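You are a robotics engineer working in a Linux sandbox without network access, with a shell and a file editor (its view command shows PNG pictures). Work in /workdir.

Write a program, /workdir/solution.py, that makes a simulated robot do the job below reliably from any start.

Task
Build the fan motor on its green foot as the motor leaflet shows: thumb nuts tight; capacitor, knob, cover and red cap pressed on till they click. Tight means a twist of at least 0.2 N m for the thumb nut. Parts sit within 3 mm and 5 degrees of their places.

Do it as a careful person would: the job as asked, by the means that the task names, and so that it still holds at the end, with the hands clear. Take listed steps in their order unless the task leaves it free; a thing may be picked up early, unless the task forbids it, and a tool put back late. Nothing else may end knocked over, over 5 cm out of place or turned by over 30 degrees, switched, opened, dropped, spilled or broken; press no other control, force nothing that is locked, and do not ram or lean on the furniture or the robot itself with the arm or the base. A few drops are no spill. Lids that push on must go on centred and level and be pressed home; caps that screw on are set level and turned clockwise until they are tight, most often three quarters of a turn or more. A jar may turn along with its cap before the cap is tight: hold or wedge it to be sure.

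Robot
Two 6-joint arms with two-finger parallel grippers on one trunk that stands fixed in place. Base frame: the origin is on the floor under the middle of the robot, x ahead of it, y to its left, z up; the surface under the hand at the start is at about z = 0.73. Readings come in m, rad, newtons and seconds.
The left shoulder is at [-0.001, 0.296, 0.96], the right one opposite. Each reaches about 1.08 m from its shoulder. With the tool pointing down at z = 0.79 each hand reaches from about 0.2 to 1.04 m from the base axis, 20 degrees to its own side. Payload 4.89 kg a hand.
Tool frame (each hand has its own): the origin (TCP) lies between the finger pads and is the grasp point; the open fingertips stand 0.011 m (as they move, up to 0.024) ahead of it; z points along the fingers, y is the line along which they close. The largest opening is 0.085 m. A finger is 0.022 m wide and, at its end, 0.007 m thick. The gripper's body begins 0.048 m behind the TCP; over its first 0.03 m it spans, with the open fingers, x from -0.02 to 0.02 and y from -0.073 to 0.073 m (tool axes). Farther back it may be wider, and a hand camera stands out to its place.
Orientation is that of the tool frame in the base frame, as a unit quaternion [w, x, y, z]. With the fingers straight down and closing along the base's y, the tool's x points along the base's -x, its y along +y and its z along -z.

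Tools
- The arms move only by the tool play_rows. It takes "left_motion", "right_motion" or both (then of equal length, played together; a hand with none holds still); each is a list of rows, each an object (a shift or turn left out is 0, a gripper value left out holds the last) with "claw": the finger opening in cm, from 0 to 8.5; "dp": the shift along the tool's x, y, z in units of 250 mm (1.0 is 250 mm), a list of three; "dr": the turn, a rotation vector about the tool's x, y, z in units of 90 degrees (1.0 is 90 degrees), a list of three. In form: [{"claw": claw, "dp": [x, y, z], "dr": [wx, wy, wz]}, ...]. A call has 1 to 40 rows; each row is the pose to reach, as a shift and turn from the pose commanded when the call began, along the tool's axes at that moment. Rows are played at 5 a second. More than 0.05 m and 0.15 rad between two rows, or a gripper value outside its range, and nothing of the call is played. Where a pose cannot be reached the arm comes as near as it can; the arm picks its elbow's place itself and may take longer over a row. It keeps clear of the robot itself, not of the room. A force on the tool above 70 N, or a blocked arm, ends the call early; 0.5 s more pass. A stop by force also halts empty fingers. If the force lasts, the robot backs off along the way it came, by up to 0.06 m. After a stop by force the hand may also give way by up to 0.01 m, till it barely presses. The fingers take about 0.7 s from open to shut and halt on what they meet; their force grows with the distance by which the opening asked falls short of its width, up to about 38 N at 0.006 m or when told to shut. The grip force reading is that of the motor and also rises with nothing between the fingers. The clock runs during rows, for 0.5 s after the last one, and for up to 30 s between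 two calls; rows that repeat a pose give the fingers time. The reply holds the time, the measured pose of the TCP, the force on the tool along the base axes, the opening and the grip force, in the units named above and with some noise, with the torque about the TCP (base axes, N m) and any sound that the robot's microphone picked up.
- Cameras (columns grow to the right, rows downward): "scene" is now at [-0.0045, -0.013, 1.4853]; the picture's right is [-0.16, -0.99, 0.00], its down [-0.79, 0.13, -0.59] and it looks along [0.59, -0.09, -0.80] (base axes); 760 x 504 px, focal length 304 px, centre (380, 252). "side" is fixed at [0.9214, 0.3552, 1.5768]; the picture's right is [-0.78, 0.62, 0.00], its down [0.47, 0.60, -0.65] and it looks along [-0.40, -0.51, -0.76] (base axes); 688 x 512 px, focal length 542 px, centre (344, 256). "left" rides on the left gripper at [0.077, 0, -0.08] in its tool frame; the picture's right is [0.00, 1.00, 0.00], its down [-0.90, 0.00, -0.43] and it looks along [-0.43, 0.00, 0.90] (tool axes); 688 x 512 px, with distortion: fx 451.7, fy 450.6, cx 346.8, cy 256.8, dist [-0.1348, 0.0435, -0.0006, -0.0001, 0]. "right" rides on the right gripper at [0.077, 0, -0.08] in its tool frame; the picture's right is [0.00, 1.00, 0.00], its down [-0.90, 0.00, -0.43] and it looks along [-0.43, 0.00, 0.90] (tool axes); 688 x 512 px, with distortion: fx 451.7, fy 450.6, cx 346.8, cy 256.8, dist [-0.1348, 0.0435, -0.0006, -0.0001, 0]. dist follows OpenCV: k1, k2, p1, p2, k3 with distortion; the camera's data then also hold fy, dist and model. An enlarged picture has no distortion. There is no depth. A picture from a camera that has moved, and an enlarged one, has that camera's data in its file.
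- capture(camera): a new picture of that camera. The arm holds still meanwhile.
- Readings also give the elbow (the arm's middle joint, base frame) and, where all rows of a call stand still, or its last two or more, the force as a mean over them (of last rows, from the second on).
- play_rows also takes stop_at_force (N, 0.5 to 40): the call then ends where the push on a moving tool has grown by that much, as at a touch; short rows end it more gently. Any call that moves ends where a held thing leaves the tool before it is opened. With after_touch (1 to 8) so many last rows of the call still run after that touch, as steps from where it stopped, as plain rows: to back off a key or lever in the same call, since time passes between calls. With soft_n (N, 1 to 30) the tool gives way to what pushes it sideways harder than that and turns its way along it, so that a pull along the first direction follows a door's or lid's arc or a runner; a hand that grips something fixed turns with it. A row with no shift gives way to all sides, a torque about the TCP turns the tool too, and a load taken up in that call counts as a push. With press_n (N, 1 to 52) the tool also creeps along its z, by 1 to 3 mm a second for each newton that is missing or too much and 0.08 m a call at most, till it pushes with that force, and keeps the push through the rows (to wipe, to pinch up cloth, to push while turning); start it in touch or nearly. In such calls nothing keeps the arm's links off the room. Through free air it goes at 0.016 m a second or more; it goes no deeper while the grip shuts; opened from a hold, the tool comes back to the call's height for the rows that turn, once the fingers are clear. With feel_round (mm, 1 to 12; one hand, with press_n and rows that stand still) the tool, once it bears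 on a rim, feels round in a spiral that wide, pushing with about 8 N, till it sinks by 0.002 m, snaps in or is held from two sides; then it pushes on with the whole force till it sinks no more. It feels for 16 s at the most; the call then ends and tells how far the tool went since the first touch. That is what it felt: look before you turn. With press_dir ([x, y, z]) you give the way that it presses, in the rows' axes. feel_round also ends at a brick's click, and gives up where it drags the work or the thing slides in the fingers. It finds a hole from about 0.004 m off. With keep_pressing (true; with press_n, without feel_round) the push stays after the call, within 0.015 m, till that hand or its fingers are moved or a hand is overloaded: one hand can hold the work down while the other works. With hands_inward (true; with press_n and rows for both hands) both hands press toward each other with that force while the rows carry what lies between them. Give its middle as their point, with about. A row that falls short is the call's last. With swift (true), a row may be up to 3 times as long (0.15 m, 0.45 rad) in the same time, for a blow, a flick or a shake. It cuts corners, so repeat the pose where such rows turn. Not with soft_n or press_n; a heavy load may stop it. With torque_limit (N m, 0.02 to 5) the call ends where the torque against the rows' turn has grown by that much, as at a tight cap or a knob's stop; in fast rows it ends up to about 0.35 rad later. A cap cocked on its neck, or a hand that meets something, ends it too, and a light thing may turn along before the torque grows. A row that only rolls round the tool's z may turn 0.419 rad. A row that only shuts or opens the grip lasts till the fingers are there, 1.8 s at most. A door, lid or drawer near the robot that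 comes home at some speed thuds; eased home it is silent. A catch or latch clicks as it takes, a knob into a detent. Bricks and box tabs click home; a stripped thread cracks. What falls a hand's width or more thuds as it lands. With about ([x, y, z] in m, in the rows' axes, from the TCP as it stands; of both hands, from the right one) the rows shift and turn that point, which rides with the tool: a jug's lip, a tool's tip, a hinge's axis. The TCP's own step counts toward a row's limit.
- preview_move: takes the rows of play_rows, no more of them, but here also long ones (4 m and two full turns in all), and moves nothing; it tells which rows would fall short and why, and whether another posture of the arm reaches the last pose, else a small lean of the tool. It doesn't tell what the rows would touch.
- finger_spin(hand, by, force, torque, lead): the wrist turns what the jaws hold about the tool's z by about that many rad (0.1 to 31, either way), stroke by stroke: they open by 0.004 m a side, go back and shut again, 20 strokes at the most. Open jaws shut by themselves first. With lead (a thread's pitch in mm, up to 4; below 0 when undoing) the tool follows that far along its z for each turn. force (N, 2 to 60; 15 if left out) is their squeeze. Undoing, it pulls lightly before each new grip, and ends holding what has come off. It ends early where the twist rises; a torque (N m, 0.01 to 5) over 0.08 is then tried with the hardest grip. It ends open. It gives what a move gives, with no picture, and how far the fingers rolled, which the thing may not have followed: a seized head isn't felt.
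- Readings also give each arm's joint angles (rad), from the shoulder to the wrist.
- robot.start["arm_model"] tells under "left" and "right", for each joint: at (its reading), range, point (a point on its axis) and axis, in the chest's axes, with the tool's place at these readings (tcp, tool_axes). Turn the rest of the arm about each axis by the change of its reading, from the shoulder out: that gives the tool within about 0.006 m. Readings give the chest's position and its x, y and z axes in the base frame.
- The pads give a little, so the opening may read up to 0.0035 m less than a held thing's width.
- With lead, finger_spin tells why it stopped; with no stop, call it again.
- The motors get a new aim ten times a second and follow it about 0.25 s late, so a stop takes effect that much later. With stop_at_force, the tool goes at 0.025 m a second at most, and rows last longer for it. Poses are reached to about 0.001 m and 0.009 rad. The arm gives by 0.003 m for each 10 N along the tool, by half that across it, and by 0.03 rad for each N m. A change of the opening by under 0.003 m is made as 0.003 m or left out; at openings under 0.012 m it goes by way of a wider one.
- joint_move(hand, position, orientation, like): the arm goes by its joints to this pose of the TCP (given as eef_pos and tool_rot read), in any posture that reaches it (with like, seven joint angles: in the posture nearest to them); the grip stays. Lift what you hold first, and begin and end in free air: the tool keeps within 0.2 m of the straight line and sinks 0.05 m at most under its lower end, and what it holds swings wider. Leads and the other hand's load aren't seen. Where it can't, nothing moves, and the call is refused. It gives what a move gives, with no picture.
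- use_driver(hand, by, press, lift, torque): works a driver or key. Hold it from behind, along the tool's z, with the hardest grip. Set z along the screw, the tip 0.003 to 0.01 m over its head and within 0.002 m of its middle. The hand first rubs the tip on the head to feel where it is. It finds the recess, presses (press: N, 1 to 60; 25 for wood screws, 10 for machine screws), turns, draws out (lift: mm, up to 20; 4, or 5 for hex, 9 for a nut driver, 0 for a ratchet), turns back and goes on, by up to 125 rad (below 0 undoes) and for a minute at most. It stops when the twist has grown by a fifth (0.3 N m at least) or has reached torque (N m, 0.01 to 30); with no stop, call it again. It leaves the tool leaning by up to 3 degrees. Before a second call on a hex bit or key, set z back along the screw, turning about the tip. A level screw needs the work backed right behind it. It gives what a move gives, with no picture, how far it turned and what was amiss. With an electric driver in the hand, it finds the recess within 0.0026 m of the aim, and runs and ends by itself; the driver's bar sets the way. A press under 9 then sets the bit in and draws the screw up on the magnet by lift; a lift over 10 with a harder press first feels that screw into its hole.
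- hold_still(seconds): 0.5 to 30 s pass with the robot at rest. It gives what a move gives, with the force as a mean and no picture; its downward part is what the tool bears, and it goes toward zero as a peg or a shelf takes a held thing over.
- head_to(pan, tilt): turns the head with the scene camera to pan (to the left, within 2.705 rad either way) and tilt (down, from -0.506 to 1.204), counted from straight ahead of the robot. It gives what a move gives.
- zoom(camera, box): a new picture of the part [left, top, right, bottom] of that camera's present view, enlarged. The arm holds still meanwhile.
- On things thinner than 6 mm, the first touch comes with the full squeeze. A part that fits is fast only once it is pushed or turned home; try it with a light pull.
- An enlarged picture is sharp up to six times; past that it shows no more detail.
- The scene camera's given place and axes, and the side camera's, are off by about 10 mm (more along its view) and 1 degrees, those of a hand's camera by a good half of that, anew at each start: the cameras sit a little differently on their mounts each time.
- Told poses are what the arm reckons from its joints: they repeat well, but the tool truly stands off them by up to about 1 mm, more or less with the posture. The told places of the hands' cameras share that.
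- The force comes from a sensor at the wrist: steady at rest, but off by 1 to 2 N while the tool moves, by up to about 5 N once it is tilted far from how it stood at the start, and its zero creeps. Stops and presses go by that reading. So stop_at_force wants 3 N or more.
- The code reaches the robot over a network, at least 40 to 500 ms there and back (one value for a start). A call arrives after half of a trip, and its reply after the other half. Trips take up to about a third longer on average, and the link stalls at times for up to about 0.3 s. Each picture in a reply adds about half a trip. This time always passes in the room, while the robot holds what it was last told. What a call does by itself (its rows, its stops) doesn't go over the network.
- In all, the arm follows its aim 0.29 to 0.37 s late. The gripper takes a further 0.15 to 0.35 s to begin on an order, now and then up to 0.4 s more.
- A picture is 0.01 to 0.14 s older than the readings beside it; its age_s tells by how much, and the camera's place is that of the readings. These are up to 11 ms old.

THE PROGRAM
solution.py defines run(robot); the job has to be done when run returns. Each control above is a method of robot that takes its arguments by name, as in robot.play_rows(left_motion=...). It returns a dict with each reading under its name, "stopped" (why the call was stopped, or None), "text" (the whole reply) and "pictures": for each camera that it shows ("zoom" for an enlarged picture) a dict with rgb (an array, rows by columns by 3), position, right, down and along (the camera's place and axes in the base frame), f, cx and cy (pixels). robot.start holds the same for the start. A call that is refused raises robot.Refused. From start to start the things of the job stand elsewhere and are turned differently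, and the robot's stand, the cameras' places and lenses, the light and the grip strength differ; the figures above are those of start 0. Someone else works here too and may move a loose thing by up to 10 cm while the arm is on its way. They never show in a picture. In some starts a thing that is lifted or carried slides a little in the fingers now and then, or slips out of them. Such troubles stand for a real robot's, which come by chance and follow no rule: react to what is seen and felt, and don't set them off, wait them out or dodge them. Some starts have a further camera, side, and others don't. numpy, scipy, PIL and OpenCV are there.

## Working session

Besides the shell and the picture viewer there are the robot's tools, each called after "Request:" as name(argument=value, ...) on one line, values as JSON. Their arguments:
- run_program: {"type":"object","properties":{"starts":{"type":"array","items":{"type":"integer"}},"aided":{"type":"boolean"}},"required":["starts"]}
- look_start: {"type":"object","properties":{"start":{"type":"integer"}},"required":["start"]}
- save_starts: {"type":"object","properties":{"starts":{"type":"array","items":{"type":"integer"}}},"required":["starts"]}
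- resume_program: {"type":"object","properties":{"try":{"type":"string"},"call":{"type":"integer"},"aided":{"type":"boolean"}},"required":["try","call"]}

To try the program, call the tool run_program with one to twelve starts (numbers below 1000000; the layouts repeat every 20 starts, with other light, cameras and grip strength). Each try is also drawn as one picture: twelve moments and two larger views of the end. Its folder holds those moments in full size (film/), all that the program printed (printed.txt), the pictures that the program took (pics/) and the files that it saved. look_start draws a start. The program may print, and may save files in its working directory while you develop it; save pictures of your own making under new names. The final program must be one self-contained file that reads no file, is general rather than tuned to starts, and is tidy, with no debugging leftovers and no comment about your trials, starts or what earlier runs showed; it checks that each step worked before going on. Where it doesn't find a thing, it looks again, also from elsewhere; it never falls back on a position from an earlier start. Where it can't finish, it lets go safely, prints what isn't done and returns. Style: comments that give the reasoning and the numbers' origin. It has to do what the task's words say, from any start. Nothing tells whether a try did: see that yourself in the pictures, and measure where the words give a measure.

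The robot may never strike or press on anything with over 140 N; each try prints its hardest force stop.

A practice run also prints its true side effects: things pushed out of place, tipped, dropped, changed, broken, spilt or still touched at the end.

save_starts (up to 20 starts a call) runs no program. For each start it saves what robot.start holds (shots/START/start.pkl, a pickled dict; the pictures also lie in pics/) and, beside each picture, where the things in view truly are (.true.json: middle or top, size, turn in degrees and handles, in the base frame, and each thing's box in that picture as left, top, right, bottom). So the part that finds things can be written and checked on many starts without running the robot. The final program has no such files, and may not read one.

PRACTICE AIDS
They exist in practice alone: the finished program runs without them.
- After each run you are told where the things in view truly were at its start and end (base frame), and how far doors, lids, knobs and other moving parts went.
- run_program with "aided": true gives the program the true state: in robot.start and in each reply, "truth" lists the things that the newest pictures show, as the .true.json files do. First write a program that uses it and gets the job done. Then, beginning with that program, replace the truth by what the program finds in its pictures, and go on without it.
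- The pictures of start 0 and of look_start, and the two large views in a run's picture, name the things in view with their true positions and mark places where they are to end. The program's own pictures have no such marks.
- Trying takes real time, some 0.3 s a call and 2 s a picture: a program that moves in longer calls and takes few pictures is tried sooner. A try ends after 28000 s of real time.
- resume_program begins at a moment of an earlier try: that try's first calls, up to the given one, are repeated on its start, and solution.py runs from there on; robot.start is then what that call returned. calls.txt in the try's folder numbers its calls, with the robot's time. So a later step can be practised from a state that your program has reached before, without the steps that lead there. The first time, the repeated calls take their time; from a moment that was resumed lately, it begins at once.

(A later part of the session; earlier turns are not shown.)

```bash
cd /workdir && cat src/50_arm.py src/70_hands.py
```

```text
# ---------------------------------------------------------------------------------------------
# The hands and arms
# ---------------------------------------------------------------------------------------------

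DOWN = np.diag([-1., 1, -1])
CAMERA = Pose((77, 0, -80), np.column_stack([Y, vec(-.9026, 0, -.4305), vec(-.4305, 0, .9026)]))


def fingertip(opening):
    """How far the tips are ahead of the TCP: the fingers swing on links of 57.15 mm."""
    return math.sqrt(57.15 ** 2 - (opening / 2 - 5.4) ** 2) - 32.45


@functools.lru_cache(None)
def hand_shape(opening, body=True):
    """The fingers in the tool's frame at an opening in whole mm; with body, also palm, camera and wrist."""
    shape, tip, pad = Shape(), fingertip(opening), opening / 2
    for side in (-1, 1):
        shape.solid(Pose((0, side * (pad + 3.4), tip - 19)), (11, 3.4, 19))
        shape.solid(Pose((0, side * (pad + 10), tip - 24)), (11, 3.4, 18.6))
        # The joints of the linkage: two on the finger, the knuckle, and one on the body.
        inner, outer = vec(0, pad + 7.8, tip - 44.7), vec(0, pad + 25.7, tip - 51.2)
        knuckle = vec(0, 62 - .1 * (85 - opening) * (1 - opening / 42), -92 + .3 * (85 - opening))
        for a, b, wide in ((inner, outer, 14), (outer, knuckle, 14), (inner, vec(0, 12.7, -76.6), 19.5)):
            a, b = a * [1, side, 1], b * [1, side, 1]
            shape.solid(Pose((a + b) / 2, rot(shortest_turn(Z, unit(a - b)))), (wide, 6, norm(a - b) / 2 + 4))
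    if not body:
        return shape
    shape.solid(Pose((0, 0, -55)), (20, 22, 7)).solid(Pose((0, 0, -77)), (20, 50, 15))
    shape.solid(Pose((-45, 0, -100)), (12, 18, 20)).solid(Pose((62, 0, -106)), (25, 10, 12))
    shape.solid(CAMERA @ Pose((0, 0, -17)), (22, 17, 16))
    return shape.tube(39, -190, -84, top=None, bottom=None).tube(55, -320, -190, top=None, bottom=None)


@functools.lru_cache(None)
def hand_skin(opening):
    return hand_shape(opening).skin(20)


def pad_faces():
    """The grey sides of the wide open pads, which the hand's camera always has in view."""
    shape = Shape(1.)
    for side in (-1, 1):
        corners = vec((10.8, 44.2, 7.3), (10.8, 49.3, 7.3), (10.8, 49.3, -26.9), (10.8, 44.2, -26.9)) * [1, side, 1]
        for a, b in zip(corners, np.roll(corners, 1, 0)):
            shape.line(a, b, X, X)
    return shape


PADS = pad_faces()


# The robot's stand reaches out to x = 163 at z = 800.
STAND = 163


def in_sight(point, tool):
    """The robot's stand hides the table's edge from a camera over it."""
    eye = tool(CAMERA.p)
    return np.interp(800, (point[2], max(eye[2], point[2] + 1)), (point[0], eye[0])) > STAND + 17


def told_camera(shot):
    u, _, vt = np.linalg.svd(np.column_stack([shot['right'], shot['down'], shot['along']]))
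    return Pose(1000 * np.asarray(shot['position']), u @ vt)


def lean_and_yaw(R):
    """Splits a tool's orientation into a lean from straight down and a turn about the vertical."""
    lean = shortest_turn(Z, -R[:, 2])
    return lean, Pose(R=R @ DOWN).yaw


class Arm:
    """One arm with its gripper and camera.

    aim is the commanded pose and pose the measured one. Both are shifted by bias, which makes
    the two arms agree on where the foot is. mount is the error of the camera's told place.
    load is the part in the fingers, hold the way it was taken, and held its pose in the tool's frame.
    """

    def __init__(self, robot, side):
        self.robot, self.side, self.sign = robot, side, 1 if side == 'left' else -1
        self.base, self.rest = vec(60, 420 * self.sign, 960), Pose((420, 520 * self.sign, 1150), DOWN)
        self.bias, self.mount, self.wood = np.zeros(3), Pose(), None
        self.load, self.hold, self.held, self.clicks = None, None, None, 0
        self.read(robot.start)
        self.aim = self.pose
        shot = robot.start['pictures'][side]
        self.lens, self.focal = self.pose.inv() @ told_camera(shot), shot['f']

    def read(self, reply):
        w, x, y, z = reply[self.side + '_tool_rot']
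        self.pose = Pose(1000 * vec(*reply[self.side + '_eef_pos']) + self.bias,
                         Rotation.from_quat([x, y, z, w]).as_matrix())
        self.force = vec(*reply[self.side + '_wrist_force'])
        self.torque = vec(*reply[self.side + '_torque'])
        self.opening = min(1000 * reply[self.side + '_grip_width'], 85)
        self.stopped, self.text = reply.get('stopped'), reply.get('text', '')
        self.clicks += any(line.startswith('heard') and ('snap' in line or 'click' in line)
                           for line in self.text.splitlines())

    def has_load(self):
        """The pads give by up to 3.5 mm; fingers that stand narrower or wider have lost their hold."""
        return max(self.hold.width - 6, 1) < self.opening < self.hold.width + 3

    def finger_ends(self):
        y, z = self.opening / 2 + 3.5, fingertip(self.opening)
        return self.pose(vec(*((x, side * y, z) for x in (-9, 0, 9) for side in (-1, 1))))

    def wrist(self, tool):
        """The middles of the wrist's two joints and the forearm's end, with sizes from the arm's model."""
        last = tool.p - 242 * tool.axis
        out = (last - self.base) * [1, 1, 0]
        # The wrist stands 134 mm beside the upright plane in which the arm bends.
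        side = heading(math.atan2(out[1], out[0]) + self.sign * math.asin(134 / max(norm(out), 134)) + PI / 2)
        middle = last - 100 * unit(np.cross(tool.axis, side))
        return np.array([last, middle, middle + 127 * self.sign * side])

    def twist(self, tool):
        """The last joint's angle, which can't pass 3.05 rad either way."""
        last, middle, _ = self.wrist(tool)
        x, y, _ = (last - middle) @ tool.R
        return math.atan2(-y, -x)

    def strain(self, tool):
        """How awkward a pose is for the arm; infinite where it is too far, too near or too twisted."""
        last, _, end = self.wrist(tool)
        stretch, twist = norm(end - self.base), self.twist(tool)
        # Upper arm and forearm are 817 mm together; within 275 mm the hand meets the shoulder.
        if stretch > 808 or norm((last - self.base)[:2]) < 275 or abs(twist) > 2.85:
            return math.inf
        return .05 * twist ** 2 + (max(abs(stretch - 520) - 130, 0) / 200) ** 2

    def path(self, start, goal, stride=45., swing=.13):
        """Poses along a straight line, turning the way that keeps the last joint in its range."""
        (lean0, yaw0), (lean1, yaw1) = lean_and_yaw(start.R), lean_and_yaw(goal.R)
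        turn = self.twist(goal) - self.twist(start)
        turn += wrap(yaw1 - yaw0 - turn)
        n = math.ceil(max(norm(goal.p - start.p) / stride, math.hypot(norm(lean1 - lean0), turn) / swing, 1))
        return [Pose(start.p + t * (goal.p - start.p),
                     rot(lean0 + t * (lean1 - lean0)) @ rot(Z * (yaw0 + t * turn)) @ DOWN)
                for t in np.arange(1, n + 1) / n]

    def route(self, goals, **pace):
        return [pose for a, b in zip([self.aim, *goals], goals) for pose in self.path(a, b, **pace)]

    def rows(self, poses):
        rows, last = [], vec(0, 0, 0)
        for step in (self.aim.inv() @ pose for pose in poses):
            # Past half a turn, a turn goes on the way that it was going.
            turn = rotvec(step.R)
            last = min((turn, turn - 2 * PI * unit(turn)), key=lambda either: norm(either - last))
            rows.append({'dp': (step.p / 250).tolist(), 'dr': (last / (PI / 2)).tolist()})
        return rows

    def reaches(self, goals):
        rows = self.rows(self.route(goals[:-2:1 + len(goals) // 20] + goals[-2:], stride=400., swing=1.))
        return 'fall short' not in self.robot.preview_move(**{self.side + '_motion': rows})['text']

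    def play(self, poses, opening=None, **options):
        """Plays the poses, in as many calls as they need; False if it was stopped or fell short."""
        while poses:
            # A row's turn counts from the call's start, so a call stays under half a turn.
            part = list(itertools.takewhile(lambda pose: norm(rotvec(self.aim.R.T @ pose.R)) < 2.9, poses[:40]))
            poses, rows = poses[len(part):], self.rows(part)
            if opening is not None:
                rows = [{**row, 'claw': float(np.clip(opening, 0, 85)) / 10} for row in rows]
            self.read(self.robot.play_rows(**{self.side + '_motion': rows}, **options))
            if 'out of reach' in self.text or 'now the measured' in self.text:
                self.aim = self.pose
                return False
            if self.stopped:
                # The commanded pose stays on the rows' line, as far along as the tool got.
                way = [self.aim, *(pose for a, b in zip([self.aim, *part], part) for pose in self.path(a, b, .2, .003))]
                self.aim = min(way, key=lambda pose: norm(pose.p - self.pose.p) + 30 * norm(pose.R - self.pose.R))
                return False
            self.aim = part[-1]
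        return True

    def move(self, *goals, opening=None, rest=1, stride=45., swing=.13, **options):
        poses = self.route(goals, stride=stride, swing=swing)
        return self.play(poses + poses[-1:] * rest, opening, **options)

    def recheck_aim(self):
        """A stop leaves some doubt about the commanded pose; in free air it is nearly the measured one."""
        if norm(self.aim.p - self.pose.p) > 3 or norm(rotvec(self.aim.R.T @ self.pose.R)) > .015:
            log('AIM off', self.side, self.aim.p - self.pose.p, rotvec(self.aim.R @ self.pose.R.T) * 1000)  # DEV
            self.aim = self.pose

    def toward(self, goal):
        """The aim that makes the measured pose come to goal, if its error stays as it is."""
        return Pose(self.aim.p + goal.p - self.pose.p, goal.R @ self.pose.R.T @ self.aim.R)

    def feel(self, goal, force=6.):
        """Moves slowly to a pose; False if the hand met something on the way."""
        return self.move(self.toward(goal), stop_at_force=force)

    def roll(self, angle, sink=0., rest=0, **options):
        """Turns the hand clockwise, seen from behind, while it sinks along its fingers."""
        n = math.ceil(abs(angle) / .4 + 1e-6)
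        poses = [self.aim.spun(t * angle).backed(-t * sink) for t in np.arange(1, n + 1) / n]
        return self.play(poses + poses[-1:] * rest, **options)

    def grip(self, opening):
        self.play([self.aim] * 2, opening)

    def look(self, at=None, radius=None):
        """A picture; enlarged to a ball about a point, if one is given."""
        size = vec(688, 512)
        low, high = 0 * size, size
        if at is not None:
            local = (self.pose @ self.lens @ self.mount).inv()(at)
            depth = max(local[2], 30)
            slope = local[:2] / depth
            half = np.clip(self.focal * radius / depth / size[1], 1 / 12, .5) * size
            # The box is given in the raw picture, which has barrel distortion.
            middle = np.clip(size / 2 + self.focal * slope * (1 - .12 * min(slope @ slope, 1)), half, size - half)
            low, high = middle - half, middle + half
        shot = self.robot.zoom(camera=self.side, box=[int(v) for v in (*low, *high)])['pictures']['zoom']
        view = View(shot['rgb'], None, shot['f'], (shot['cx'] - .5, shot['cy'] - .5), arm=self)
        view.told, view.opening = told_camera(shot), self.opening
        self.place(view)
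        self.pose = view.tool
        return view

    def place(self, view):
        """Sets a view's camera and the fingers in it, by what is now known of the arm's errors."""
        told = view.told.shifted(self.bias)
        view.camera, view.tool = told @ self.mount, told @ self.lens.inv()
        view.blockers = [(hand_shape(round(view.opening), False), view.tool)]
# ---------------------------------------------------------------------------------------------
# Moving about over the bench
# ---------------------------------------------------------------------------------------------

class Stop(Exception):
    """The job can't be finished."""


class Setback(Stop):
    """An attempt went wrong in a way that another attempt may mend."""


class Hands:
    """Both arms. One works while the other rests high up at its side."""

    WRIST = 60 * vec((0, 0, -1), (.8, 0, -.6), (-.8, 0, -.6), (0, .8, -.6), (0, -.8, -.6))

    def __init__(self, robot):
        self.robot, self.bench = robot, Bench()
        self.arms = [Arm(robot, 'left'), Arm(robot, 'right')]

    def use(self, arm):
        for other in self.arms:
            if other is not arm:
                self.park(other)

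    def park(self, arm):
        if norm(arm.aim.p - arm.rest.p) > 30:
            self.travel(arm, arm.rest)

    def body(self, arm, tool, opening):
        """Points on the hand, the underside of the wrist and the load, which may swing down if it is the rotor."""
        points = [tool(hand_skin(round(opening))), (arm.wrist(tool)[:, None] + self.WRIST).reshape(-1, 3)]
        if arm.load:
            points.append((tool @ arm.held)(arm.load.kind.skin[::5]))
            points += [tool.p - Z * norm(arm.held.p)] * (arm.load.kind is ROTOR)
        return np.vstack(points)

    def way(self, arm, goal, opening):
        """Poses that lead through free air to the goal or to above it; None if the arm can't go there."""
        rise = self.bench.skyline()
        # Where the straight way passes too near the shoulder, the way leads by the arm's own side of the table.
        for goals in ([goal], [Pose((520, 200 * arm.sign, 1020), DOWN), goal]):
            line = [arm.aim, *arm.route(goals, stride=32.)]
            own = vec(*(tool.p[2] for tool in line))
            safe = own + 15 + [max(rise(self.body(arm, tool, width)) for width in {opening, arm.opening})
                               for tool in line]
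            if np.any(safe > own + 1):
                # The hand stays high till a step past an obstacle, climbs and sinks at about 45 degrees,
                # and doesn't dip between two obstacles.
                index = np.arange(len(line))
                heights = np.max(safe - 30 * np.maximum(abs(index[:, None] - index) - 1, 0), 1)
                heights = np.minimum(np.maximum.accumulate(heights), np.maximum.accumulate(heights[::-1])[::-1])
                goals = [tool.shifted(Z * max(lift, 0)) for tool, lift in zip(line, heights - own)]
                # The repeated poses keep the lagging arm from cutting the corners.
                goals = [goals[0], *goals, goals[-1], goal.shifted(Z * max(safe[-1] - own[-1], 0))]
            if arm.reaches([*goals, goal]):
                return goals
        return None

    def travel(self, arm, goal, opening=None, snags=None):
        """Takes the hand to a pose: fast where it is clear of everything, and the rest by feel."""
        arm.recheck_aim()
        goals = self.way(arm, goal, arm.opening if opening is None else opening)
        if not goals:
            raise Setback(f'the {arm.side} arm has no way to where it is needed')
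        arrived = arm.move(*goals, opening=opening, rest=2)
        self.check_load(arm)
        if arrived and goals[-1].p[2] > goal.p[2] + 1:
            arrived = arm.feel(goal)
            self.check_load(arm)
        if not arrived and norm(arm.pose.p - goal.p) > 4:
            if snags is not None:
                snags.append(arm.finger_ends())
            arm.move(arm.aim.shifted(Z * 20), stride=10.)
            raise Setback(f'the {arm.side} arm was stopped on its way')

    def check_load(self, arm):
        if arm.load and not arm.has_load():
            raise Setback(f'the {arm.load.kind.name} is not in the fingers')

    def views_round(self, at, radius):
        """Pictures of a ball from up to four sides, from as near as the surroundings allow."""
        views, rise = [], self.bench.skyline()
        for arm in sorted(self.arms, key=lambda arm: norm(arm.base - at) + 120 * (arm.aim.p[2] > 1100)):
            self.use(arm)
            ahead = arm.twist(Pose(at, DOWN))
            for twist in np.sign(arm.twist(arm.aim) + 1e-6) * vec(2.35, .8, -.8, -2.35):
                turned = [rot(Z * (twist - ahead + by)) @ DOWN for by in (0, -.4, .4)]
                tools = [Pose(at - R @ CAMERA(Z * (max(220, 2 * radius) + extra)), R)
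                         for extra in (0, 70, 140, 220) for R in turned]
                for tool in tools:
                    if (arm.strain(tool) < math.inf and in_sight(at, tool) and rise(self.body(arm, tool, 85)) < -15
                            and self.way(arm, tool, 85)):
                        with contextlib.suppress(Setback):
                            self.travel(arm, tool, 85)
                            views.append(arm.look(at, radius))
                        break
            if len(views) >= 3:
                break
        dump_views(views, 'round')  # DEV
        return views
```

```bash
cd /workdir && sed -n '/^def rotor_shape/,/^$/p' src/30_parts.py; sed -n '/^class Kind/,/^BLACK/p' src/30_parts.py; cat src/60_bench.py; sed -n '/^class Pose/,/^def stiffness/p' src/10_geometry.py | grep -n "def \|\"\"\""
```

```text
def rotor_shape():
    # The bright shaft's sides are faint, and any straight edge looks like them.
    shape = Shape().tube(5.9, 50.6, 118, top=None, bottom=None, trust=.4).tube(5.9, 118, 125, top=1.5, bottom=None)
    shape.tube(21.76, 28, 44.8).tube(20, 44.8, 48.3, 13, bottom=None).tube(20, 24.5, 28, 13, top=None, mouth=None)
    shape.tube(8.6, 44.8, 50.6, bottom=None).tube(8.6, 19.3, 28, top=None, trust=.3)
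    return shape.tube(5.9, 0, 19.3, top=None, bottom=1.)

class Kind:
    """A kind of part and how it can be held.

    colour: its mean shades (see shades) less those of the table's wood.
    width, band: the width that the fingers shut on, and between which heights it has it.
    tips: heights on the part for the fingertips, the best first.
    period: the turn about its axis after which it is the same again, 0 if it is round.
    sides: the directions, counted from its y, along which the fingers may shut.
    room: the gap between each open finger and the part.
    plain: it is the same upside down.
    shows: the share of its edges that pictures show (see support); dark and rounded parts show fewer.
    pinches: radius, height and thickness of other places that flat fingers can take: a ring's wall, the rotor's core.
    """

    def __init__(self, name, shape, colour, width, band, tips, period=0., sides=turns(24), room=5., plain=False,
                 shows=.68, pinches=()):
        self.name, self.shape, self.colour = name, shape, vec(*colour)
        self.width, self.band, self.tips = width, band, tips
        self.period, self.sides, self.plain, self.shows, self.pinches = period, sides, plain, shows, pinches
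        self.wide = min(width + 2 * room, 85)
        self.skin = shape.skin()
        self.height = self.skin[:, 2].max()
        self.girth = abs(self.skin[:, 1]).max()
        self.middle = vec(0, 0, self.height / 2)
        self.radius = float(np.linalg.norm(self.skin - self.middle, axis=1).max())
        self.flip = Pose(2 * self.middle, rot(X * PI))
        inner = np.random.default_rng(0).uniform(self.skin.min(0), self.skin.max(0), (4000, 3))
        self.core = inner[shape.distances(inner) < -.8][:80]

    def turn_between(self, a, b):
        """The angle between two poses, leaving out turns after which the part looks the same."""
        b = b @ self.flip if self.plain and a.axis @ b.axis < 0 else b
        return angle_between(a.axis, b.axis) + (abs(wrap((a.inv() @ b).yaw, self.period)) if self.period else 0)

    def bottom(self, pose):
        return pose(self.skin)[:, 2].min()


FOOT = foot_shape()
FOOT_SKIN = FOOT.skin()
BOARD_SIZE = 249, 211.5, 10
BOARD = Shape(3.).box(*BOARD_SIZE[:2], 0, BOARD_SIZE[2])
# The shields are as wide as the open hand, so they are taken by their hubs.
BLACK = Kind('black end shield', shield_shape(24, (0, 5)).tube(20.45, 5, 10, 16.5, mouth=.8, bottom=None)
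# ---------------------------------------------------------------------------------------------
# What is where on the bench
# ---------------------------------------------------------------------------------------------

def spread_evenly(points, spacing):
    """One point of each cube of that size."""
    return points[np.unique(np.floor(points / spacing).astype(int) @ [1, 10 ** 4, 10 ** 8], return_index=True)[1]]


def at_rest(kind, pose):
    """A measured pose, made exactly level, flat or on the table where it is so within its error."""
    if kind.plain and pose.axis[2] < 0:
        pose = pose @ kind.flip
    for axis, error in ((Z, .05), (-Z, .05), (unit(pose.axis * [1, 1, 0] + 1e-9), .15)):
        if angle_between(pose.axis, axis) < error:
            pose = pose.turned(shortest_turn(pose.axis, axis), pose(kind.middle))
    if not kind.period and abs(pose.axis[2]) < .999:
        # A round part that leans is given a level y, along which the fingers can shut.
        pose = pose.spun(math.atan2(pose.R[2, 1], pose.R[2, 0]))
    height = kind.bottom(pose) - TABLE
    return pose.shifted(-Z * height * (height < 2.5))


class Thing:
    def __init__(self, kind, pose):
        self.kind, self.pose, self.built = kind, pose, False
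        # Whether close pictures have shown how it lies, the tool's orientations that have failed on it,
        # and where the fingers' ends were when something was in their way.
        self.examined, self.failures, self.snags = False, [], []

    @property
    def middle(self):
        return self.pose(self.kind.middle)


class Bench:
    """The foot, the parts, points on the wooden board, and points on whatever else stands on the table."""

    def __init__(self):
        self.foot, self.things, self.board, self.clutter = None, [], np.zeros((0, 3)), np.zeros((0, 3))
        # Where parts have been seen, where parts have been set down, and where a kind was looked for in vain.
        self.sites, self.used, self.searched = [], [], []

    def blockers(self, near, without=None, reach=110.):
        """The shapes that may hide something at a point."""
        return [(FOOT, self.foot)] * (without is not FOOT and norm(self.foot.p - near) < 160 + reach) + [
            (thing.kind.shape, thing.pose) for thing in self.things
            if thing is not without and norm(thing.middle - near) < thing.kind.radius + reach]

    def taken(self, kind, pose, share=.15):
        """Whether a part there would be at the robot's stand, or over that share of it within known things."""
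        core, inside = pose(kind.core), False
        if pose(kind.skin)[:, 0].min() < STAND:
            return True
        for shape, where in self.blockers(pose(kind.middle), reach=kind.radius):
            inside = inside | (shape.distances(where.inv()(core)) < 0)
        return np.mean(inside) > share

    def loose(self, kind):
        return [thing for thing in self.things if thing.kind is kind and not thing.built]

    def add(self, kind, pose):
        """Enters a part, and takes the points that it accounts for out of the clutter."""
        thing = Thing(kind, pose)
        self.things.append(thing)
        self.sites.append(thing.middle)
        self.forget(pose(kind.skin))
        return thing

    def forget(self, skin):
        """Takes the clutter away from over and round a thing: its edges lend their height to the table beside it."""
        middle = skin.mean(0)
        footprint = np.vstack([middle + (skin - middle) * share for share in (1, .6, .25)])
        near = cKDTree(footprint[:, :2]).query(self.clutter[:, :2], distance_upper_bound=9.)[0] < 9
        self.clutter = self.clutter[~near | (self.clutter[:, 2] > skin[:, 2].max() + 30)]

    def map_clutter(self, survey):
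        """Replaces the clutter within a survey by what it shows there besides the known things."""
        low, high = survey.grid.low + 10, survey.grid.low + survey.step * vec(*survey.grid.size) - 10
        outside = np.any((self.clutter[:, :2] < low) | (self.clutter[:, :2] > high), 1)
        self.clutter = spread_evenly(np.vstack([self.clutter[outside], survey.relief()]), 2.5)
        board = None if len(self.board) else find_board(self.clutter, survey.views)
        if board:
            self.board = board(np.array([point for point in BOARD.skin() if point[2] > 1]))
        # The board's walls and shadow reach out 12 mm from its edge in the maps.
        beside = cKDTree(self.board[:, :2]).query(self.clutter[:, :2], distance_upper_bound=12.)[0] < 12
        self.clutter = self.clutter[~beside | (self.clutter[:, 2] > TABLE + BOARD_SIZE[2] + 5)]
        for skin in self.skins():
            self.forget(skin)
        self.drop_specks()

    def drop_specks(self):
        """Patches of under 30 points are chance matches; the smallest part gives more."""
        pairs = cKDTree(self.clutter).query_pairs(5., output_type='ndarray')
        links = coo_matrix((np.ones(len(pairs)), pairs.T), (len(self.clutter),) * 2)
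        patch = connected_components(links, directed=False)[1]
        self.clutter = self.clutter[np.bincount(patch)[patch] >= 30]

    def identify(self, survey, wanted):
        """Enters those of the wanted parts that a survey shows beyond doubt, and gives the others."""
        wanted = list(wanted)
        # A small part's outline can be found within a large part, so the large ones come first.
        for large in (True, False):
            kinds = [kind for kind in dict.fromkeys(wanted) if (kind.radius > 35) == large]
            found = [(merit, kind, pose) for kind in kinds for merit, pose in survey.candidates(kind, USUAL, self, 12)]
            for merit, kind, pose in sorted(found, key=first, reverse=True):
                if kind in wanted and merit > .75 and not self.taken(kind, pose):
                    self.add(kind, at_rest(kind, pose))
                    self.things[-1].merit = merit  # DEV
                    wanted.remove(kind)
        self.drop_specks()
        return wanted

    def skins(self, without=None):
        foot = [self.foot(FOOT_SKIN)] if self.foot else []
        return foot + [thing.pose(thing.kind.skin) for thing in self.things if thing is not without]

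    def cloud(self, without=None):
        return np.vstack([self.clutter, self.board, *self.skins(without)])

    def surroundings(self, near, floor, without):
        """Points above a floor that a hand at a point could touch: on known things, nearest first; on the clutter;
        and under the clutter's edges, where there mostly are walls."""
        board, clutter = (points[points[:, 2] > floor] for points in (self.board, self.clutter))
        cloud = np.vstack([board, *self.skins(without)])
        close = np.linalg.norm(cloud - near, axis=1) < 70
        known = np.vstack([spread_evenly(cloud[close], 2.), spread_evenly(cloud[~close], 6.)])
        edges = spread_evenly(clutter[np.linalg.norm((clutter - near)[:, :2], axis=1) < 150], 5.)
        walls = np.vstack([edges - Z * depth for depth in range(10, 150, 5)])
        walls = spread_evenly(walls[walls[:, 2] > floor + 5], 5.)
        return known[np.argsort(np.linalg.norm(known - near, axis=1))], clutter, walls

    def fall(self, skin):
        """How far a thing can fall before it meets something, by the points of its skin."""
        cloud = self.cloud()
        gap = cKDTree(skin[:, :2]).query(cloud[:, :2], distance_upper_bound=6.)[0]
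        return skin[:, 2].min() - cloud[(gap < 6) & (cloud[:, 2] < skin[:, 2].min() + 3), 2].max(initial=TABLE)

    def skyline(self):
        """A function that tells how far points must be raised to pass over all that is within 20 mm of them."""
        def cells(points):
            return tuple(np.clip((points[:, :2] + [500, 1000]) / 5, 0, 399).astype(int).T)

        cloud, heights = self.cloud(), np.full((400, 400), TABLE, np.float32)
        np.maximum.at(heights, cells(cloud), cloud[:, 2])
        heights = cv2.dilate(heights, cv2.getStructuringElement(cv2.MORPH_ELLIPSE, (9, 9)))
        return lambda points: float(np.max(heights[cells(points)] - points[:, 2]))

    def free_spots(self, kind, without, count=5):
        """Empty places near the foot, among those where parts have stood: the table is known to be there."""
        spots = np.mgrid[300:850:10., -600:450:10.].reshape(2, -1).T
        spots = spots[Delaunay(np.array(self.sites)[:, :2]).find_simplex(spots) >= 0]
        taken = np.vstack([self.cloud(without), *self.used])
        gap = cKDTree(spread_evenly(taken * [1, 1, 0], 4.)[:, :2]).query(spots)[0]
        score = np.minimum(gap, kind.radius + 50) - .08 * np.linalg.norm(spots - self.foot.p[:2], axis=1)
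        found = []
        for _ in range(count):
            found.append(vec(*spots[score.argmax()], TABLE))
            score[np.linalg.norm(spots - found[-1][:2], axis=1) < 70] = -np.inf
        return found

    def assembly(self):
        built = [(thing.kind.shape, self.foot.inv() @ thing.pose) for thing in self.things if thing.built]
        return Assembly([(FOOT, Pose()), *built])

    def move_foot(self, foot):
        for thing in self.things:
            if thing.built:
                thing.pose = foot @ self.foot.inv() @ thing.pose
        self.foot = foot


def calibrate(views, foot, mount, reaches):
    """Fits the foot's place and the error of a hand camera's mount to views from several sides.

    Each view may also shift a little by itself, as the arm stands off its told pose. The pads
    don't share in that, so they tie the camera to the real fingers.
    """
    start, shifts = foot, np.zeros((len(views), 3))
    # The foot stands level on the table; a mount is off by about 6 mm and 0.6 degrees.
    prior = np.diag(1 / np.square([30, 30, .5, 1e-4, 1e-4, .3] + [6] * 3 + [.012] * 3 + [.4] * shifts.size))
    for reach in reaches:
        rows, misses, weights = [], [], []
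        for i, view in enumerate(views):
            targets = [(FOOT, foot, shifts[i])] + [(PADS, view.tool, 0)] * (reach <= 2 and view.opening > 84)
            for shape, pose, shift in targets[::-1]:
                camera = view.camera = (view.told @ mount).shifted(shift)
                found = view.match(shape, pose, reach, every=1 + (reach > 2))
                if found:
                    points, directions, miss, weight, quality = found
                    J = np.zeros((len(points), len(prior)))
                    J[:, 6:12] = np.hstack([-directions @ camera.R, np.cross(camera.p - points, directions) @ camera.R])
                    if shape is FOOT:
                        J[:, :6] = np.hstack([directions, np.cross(points - foot.p, directions)])
                        J[:, 12 + 3 * i:15 + 3 * i] = -directions
                    rows.append(J)
                    misses.append(miss)
                    weights.append(weight * quality)
        pull = np.concatenate([vec(*start.p[:2], TABLE) - foot.p, rotvec(start.R @ foot.R.T),
                               -mount.p, -rotvec(mount.R), -shifts.ravel()])
        step = robust_solve(np.vstack(rows), np.concatenate(misses), np.concatenate(weights), reach, prior, pull)
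        foot = foot.turned(step[3:6], foot.p).shifted(step[:3])
        mount = mount @ Pose(step[6:9], rot(step[9:12]))
        shifts += step[12:].reshape(-1, 3)
    return foot, mount
2:    """A frame: its axes are the columns of R, its origin is p."""
4:    def __init__(self, p=(0, 0, 0), R=None):
8:    def __matmul__(self, other):
11:    def __call__(self, points):
14:    def inv(self):
17:    def shifted(self, by):
20:    def turned(self, turn, about):
24:    def spun(self, angle):
25:        """Turned about its own z."""
28:    def backed(self, by):
29:        """Drawn back along its own z."""
33:    def axis(self):
37:    def tilt(self):
41:    def yaw(self):
42:        """The turn about the vertical that is left when the tilt is taken out."""
47:def upright(p, yaw=0.):
```

```bash
cd /workdir && cat dev/t21.py | head -70; cat dev/t29.py; cat dev/ed.py
```

```text
# planner on saved states: t21.py RUN.START[:state]
import sys;sys.path.insert(0,'dev')
from vtools import *
G=load_src();globals().update(G)
np.set_printoptions(precision=1,suppress=True,linewidth=200)
class Fake:
    start=pickle.load(open('shots/0/start.pkl','rb'))
    def preview_move(s,**k):
        assert all(len(v)<=40 for v in k.values()); return {'text':'ok'}
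def show(w,th,p,d):
    if not p: print('  ',w,'NO PLAN',th.kind.name,th.middle,round(math.degrees(th.pose.tilt)),f'{d:.1f}s');return
    h=p.take.hold;lean=math.degrees(math.atan2(-h.pose.axis[0],-h.pose.axis[2]))
    print('  ',w,th.kind.name,th.middle,round(math.degrees(th.pose.tilt)),p.arm.side,f'lean {lean:.0f} w {h.width:.0f} cost {h.cost:.1f} low {lowest(p.take.tool,h.width)-730:.1f} tilts {math.degrees(p.take.tilt):.0f} {math.degrees(p.put.tilt):.0f} crowd {p.take.crowding:.2f} {p.put.crowding:.2f} {d:.1f}s',flush=True)
def job_of(b):
    job=Job(Fake());job.bench=b
    for a in job.arms: a.aim=a.pose=a.rest
    return job
def trial(job,th,st,always=False):
    t=time.time();p=job.plan_building(th,st)
    if p and (always or p.take.crowding>1 or time.time()-t>4): show('build',th,p,time.time()-t)
    if not p:
        t=time.time();p=job.plan_staging(th,st);show('stage',th,p,time.time()-t)
        t=time.time();p=job.plan_staging(th,st,False);show('free',th,p,time.time()-t)
if __name__=='__main__':
  for s in sys.argv[1:]:
    print(s);fp,fR,th,rel=pickle.load(open(f'dev/scene{s}.pkl','rb'))
    b=Bench();job=job_of(b);b.foot=Pose(fp,fR);b.clutter=spread_evenly(rel[rel[:,2]>735],2.5);b.forget(b.foot(FOOT_SKIN));b.drop_specks()
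    for n,p,R in th:
        P=Pose(p,R);k=kind_named(G,n)
        if P.tilt<.25 and n!='cover': P=P.turned(shortest_turn(P.axis,Z),P(k.middle))
        b.add(k,at_rest(k,P))
    b.drop_specks()
    for st in STEPS:
        loose=b.loose(st.kind)
        if not loose: continue
        th=loose[0];trial(job,th,st);th.pose=b.foot@st.seat;th.built=True
# whole-job planning on state_0 of runs:  t29.py RUN.START ...
import sys;sys.path.insert(0,'dev')
from t21 import *
for a in sys.argv[1:]:
    r,s=a.split('.');b=bench_of(G,'runs/%03d_start%s/state_0.pkl'%(int(r),s));job=job_of(b);print(a);T=time.time()
    for st in STEPS:
        loose=sorted(b.loose(st.kind),key=lambda t:norm(t.middle-b.foot.p))
        if not loose: continue
        th=loose[0];t=time.time();p,once=job.plan_next(th,st)
        if not once or p.take.crowding>.9 or p.put.crowding>1 or time.time()-t>6: show('build' if once else 'stage',th,p,time.time()-t)
        th.pose=b.foot@st.seat;th.built=True
    print('   total %.0f s'%(time.time()-T),flush=True)
def sub(path,a,b,count=1):
    path='/workdir/src/'+[f for f in __import__('os').listdir('/workdir/src') if f.startswith(path)][0] if path[0].isdigit() else path
    s=open(path).read(); assert a in s,(path,a); open(path,'w').write(s.replace(a,b,count))
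def between(path,a,b,new):
    path='/workdir/src/'+[f for f in __import__('os').listdir('/workdir/src') if f.startswith(path)][0] if path[0].isdigit() else path
    s=open(path).read(); i=s.index(a); j=s.index(b,i+1) if b else len(s); open(path,'w').write(s[:i]+new+s[j:])
```

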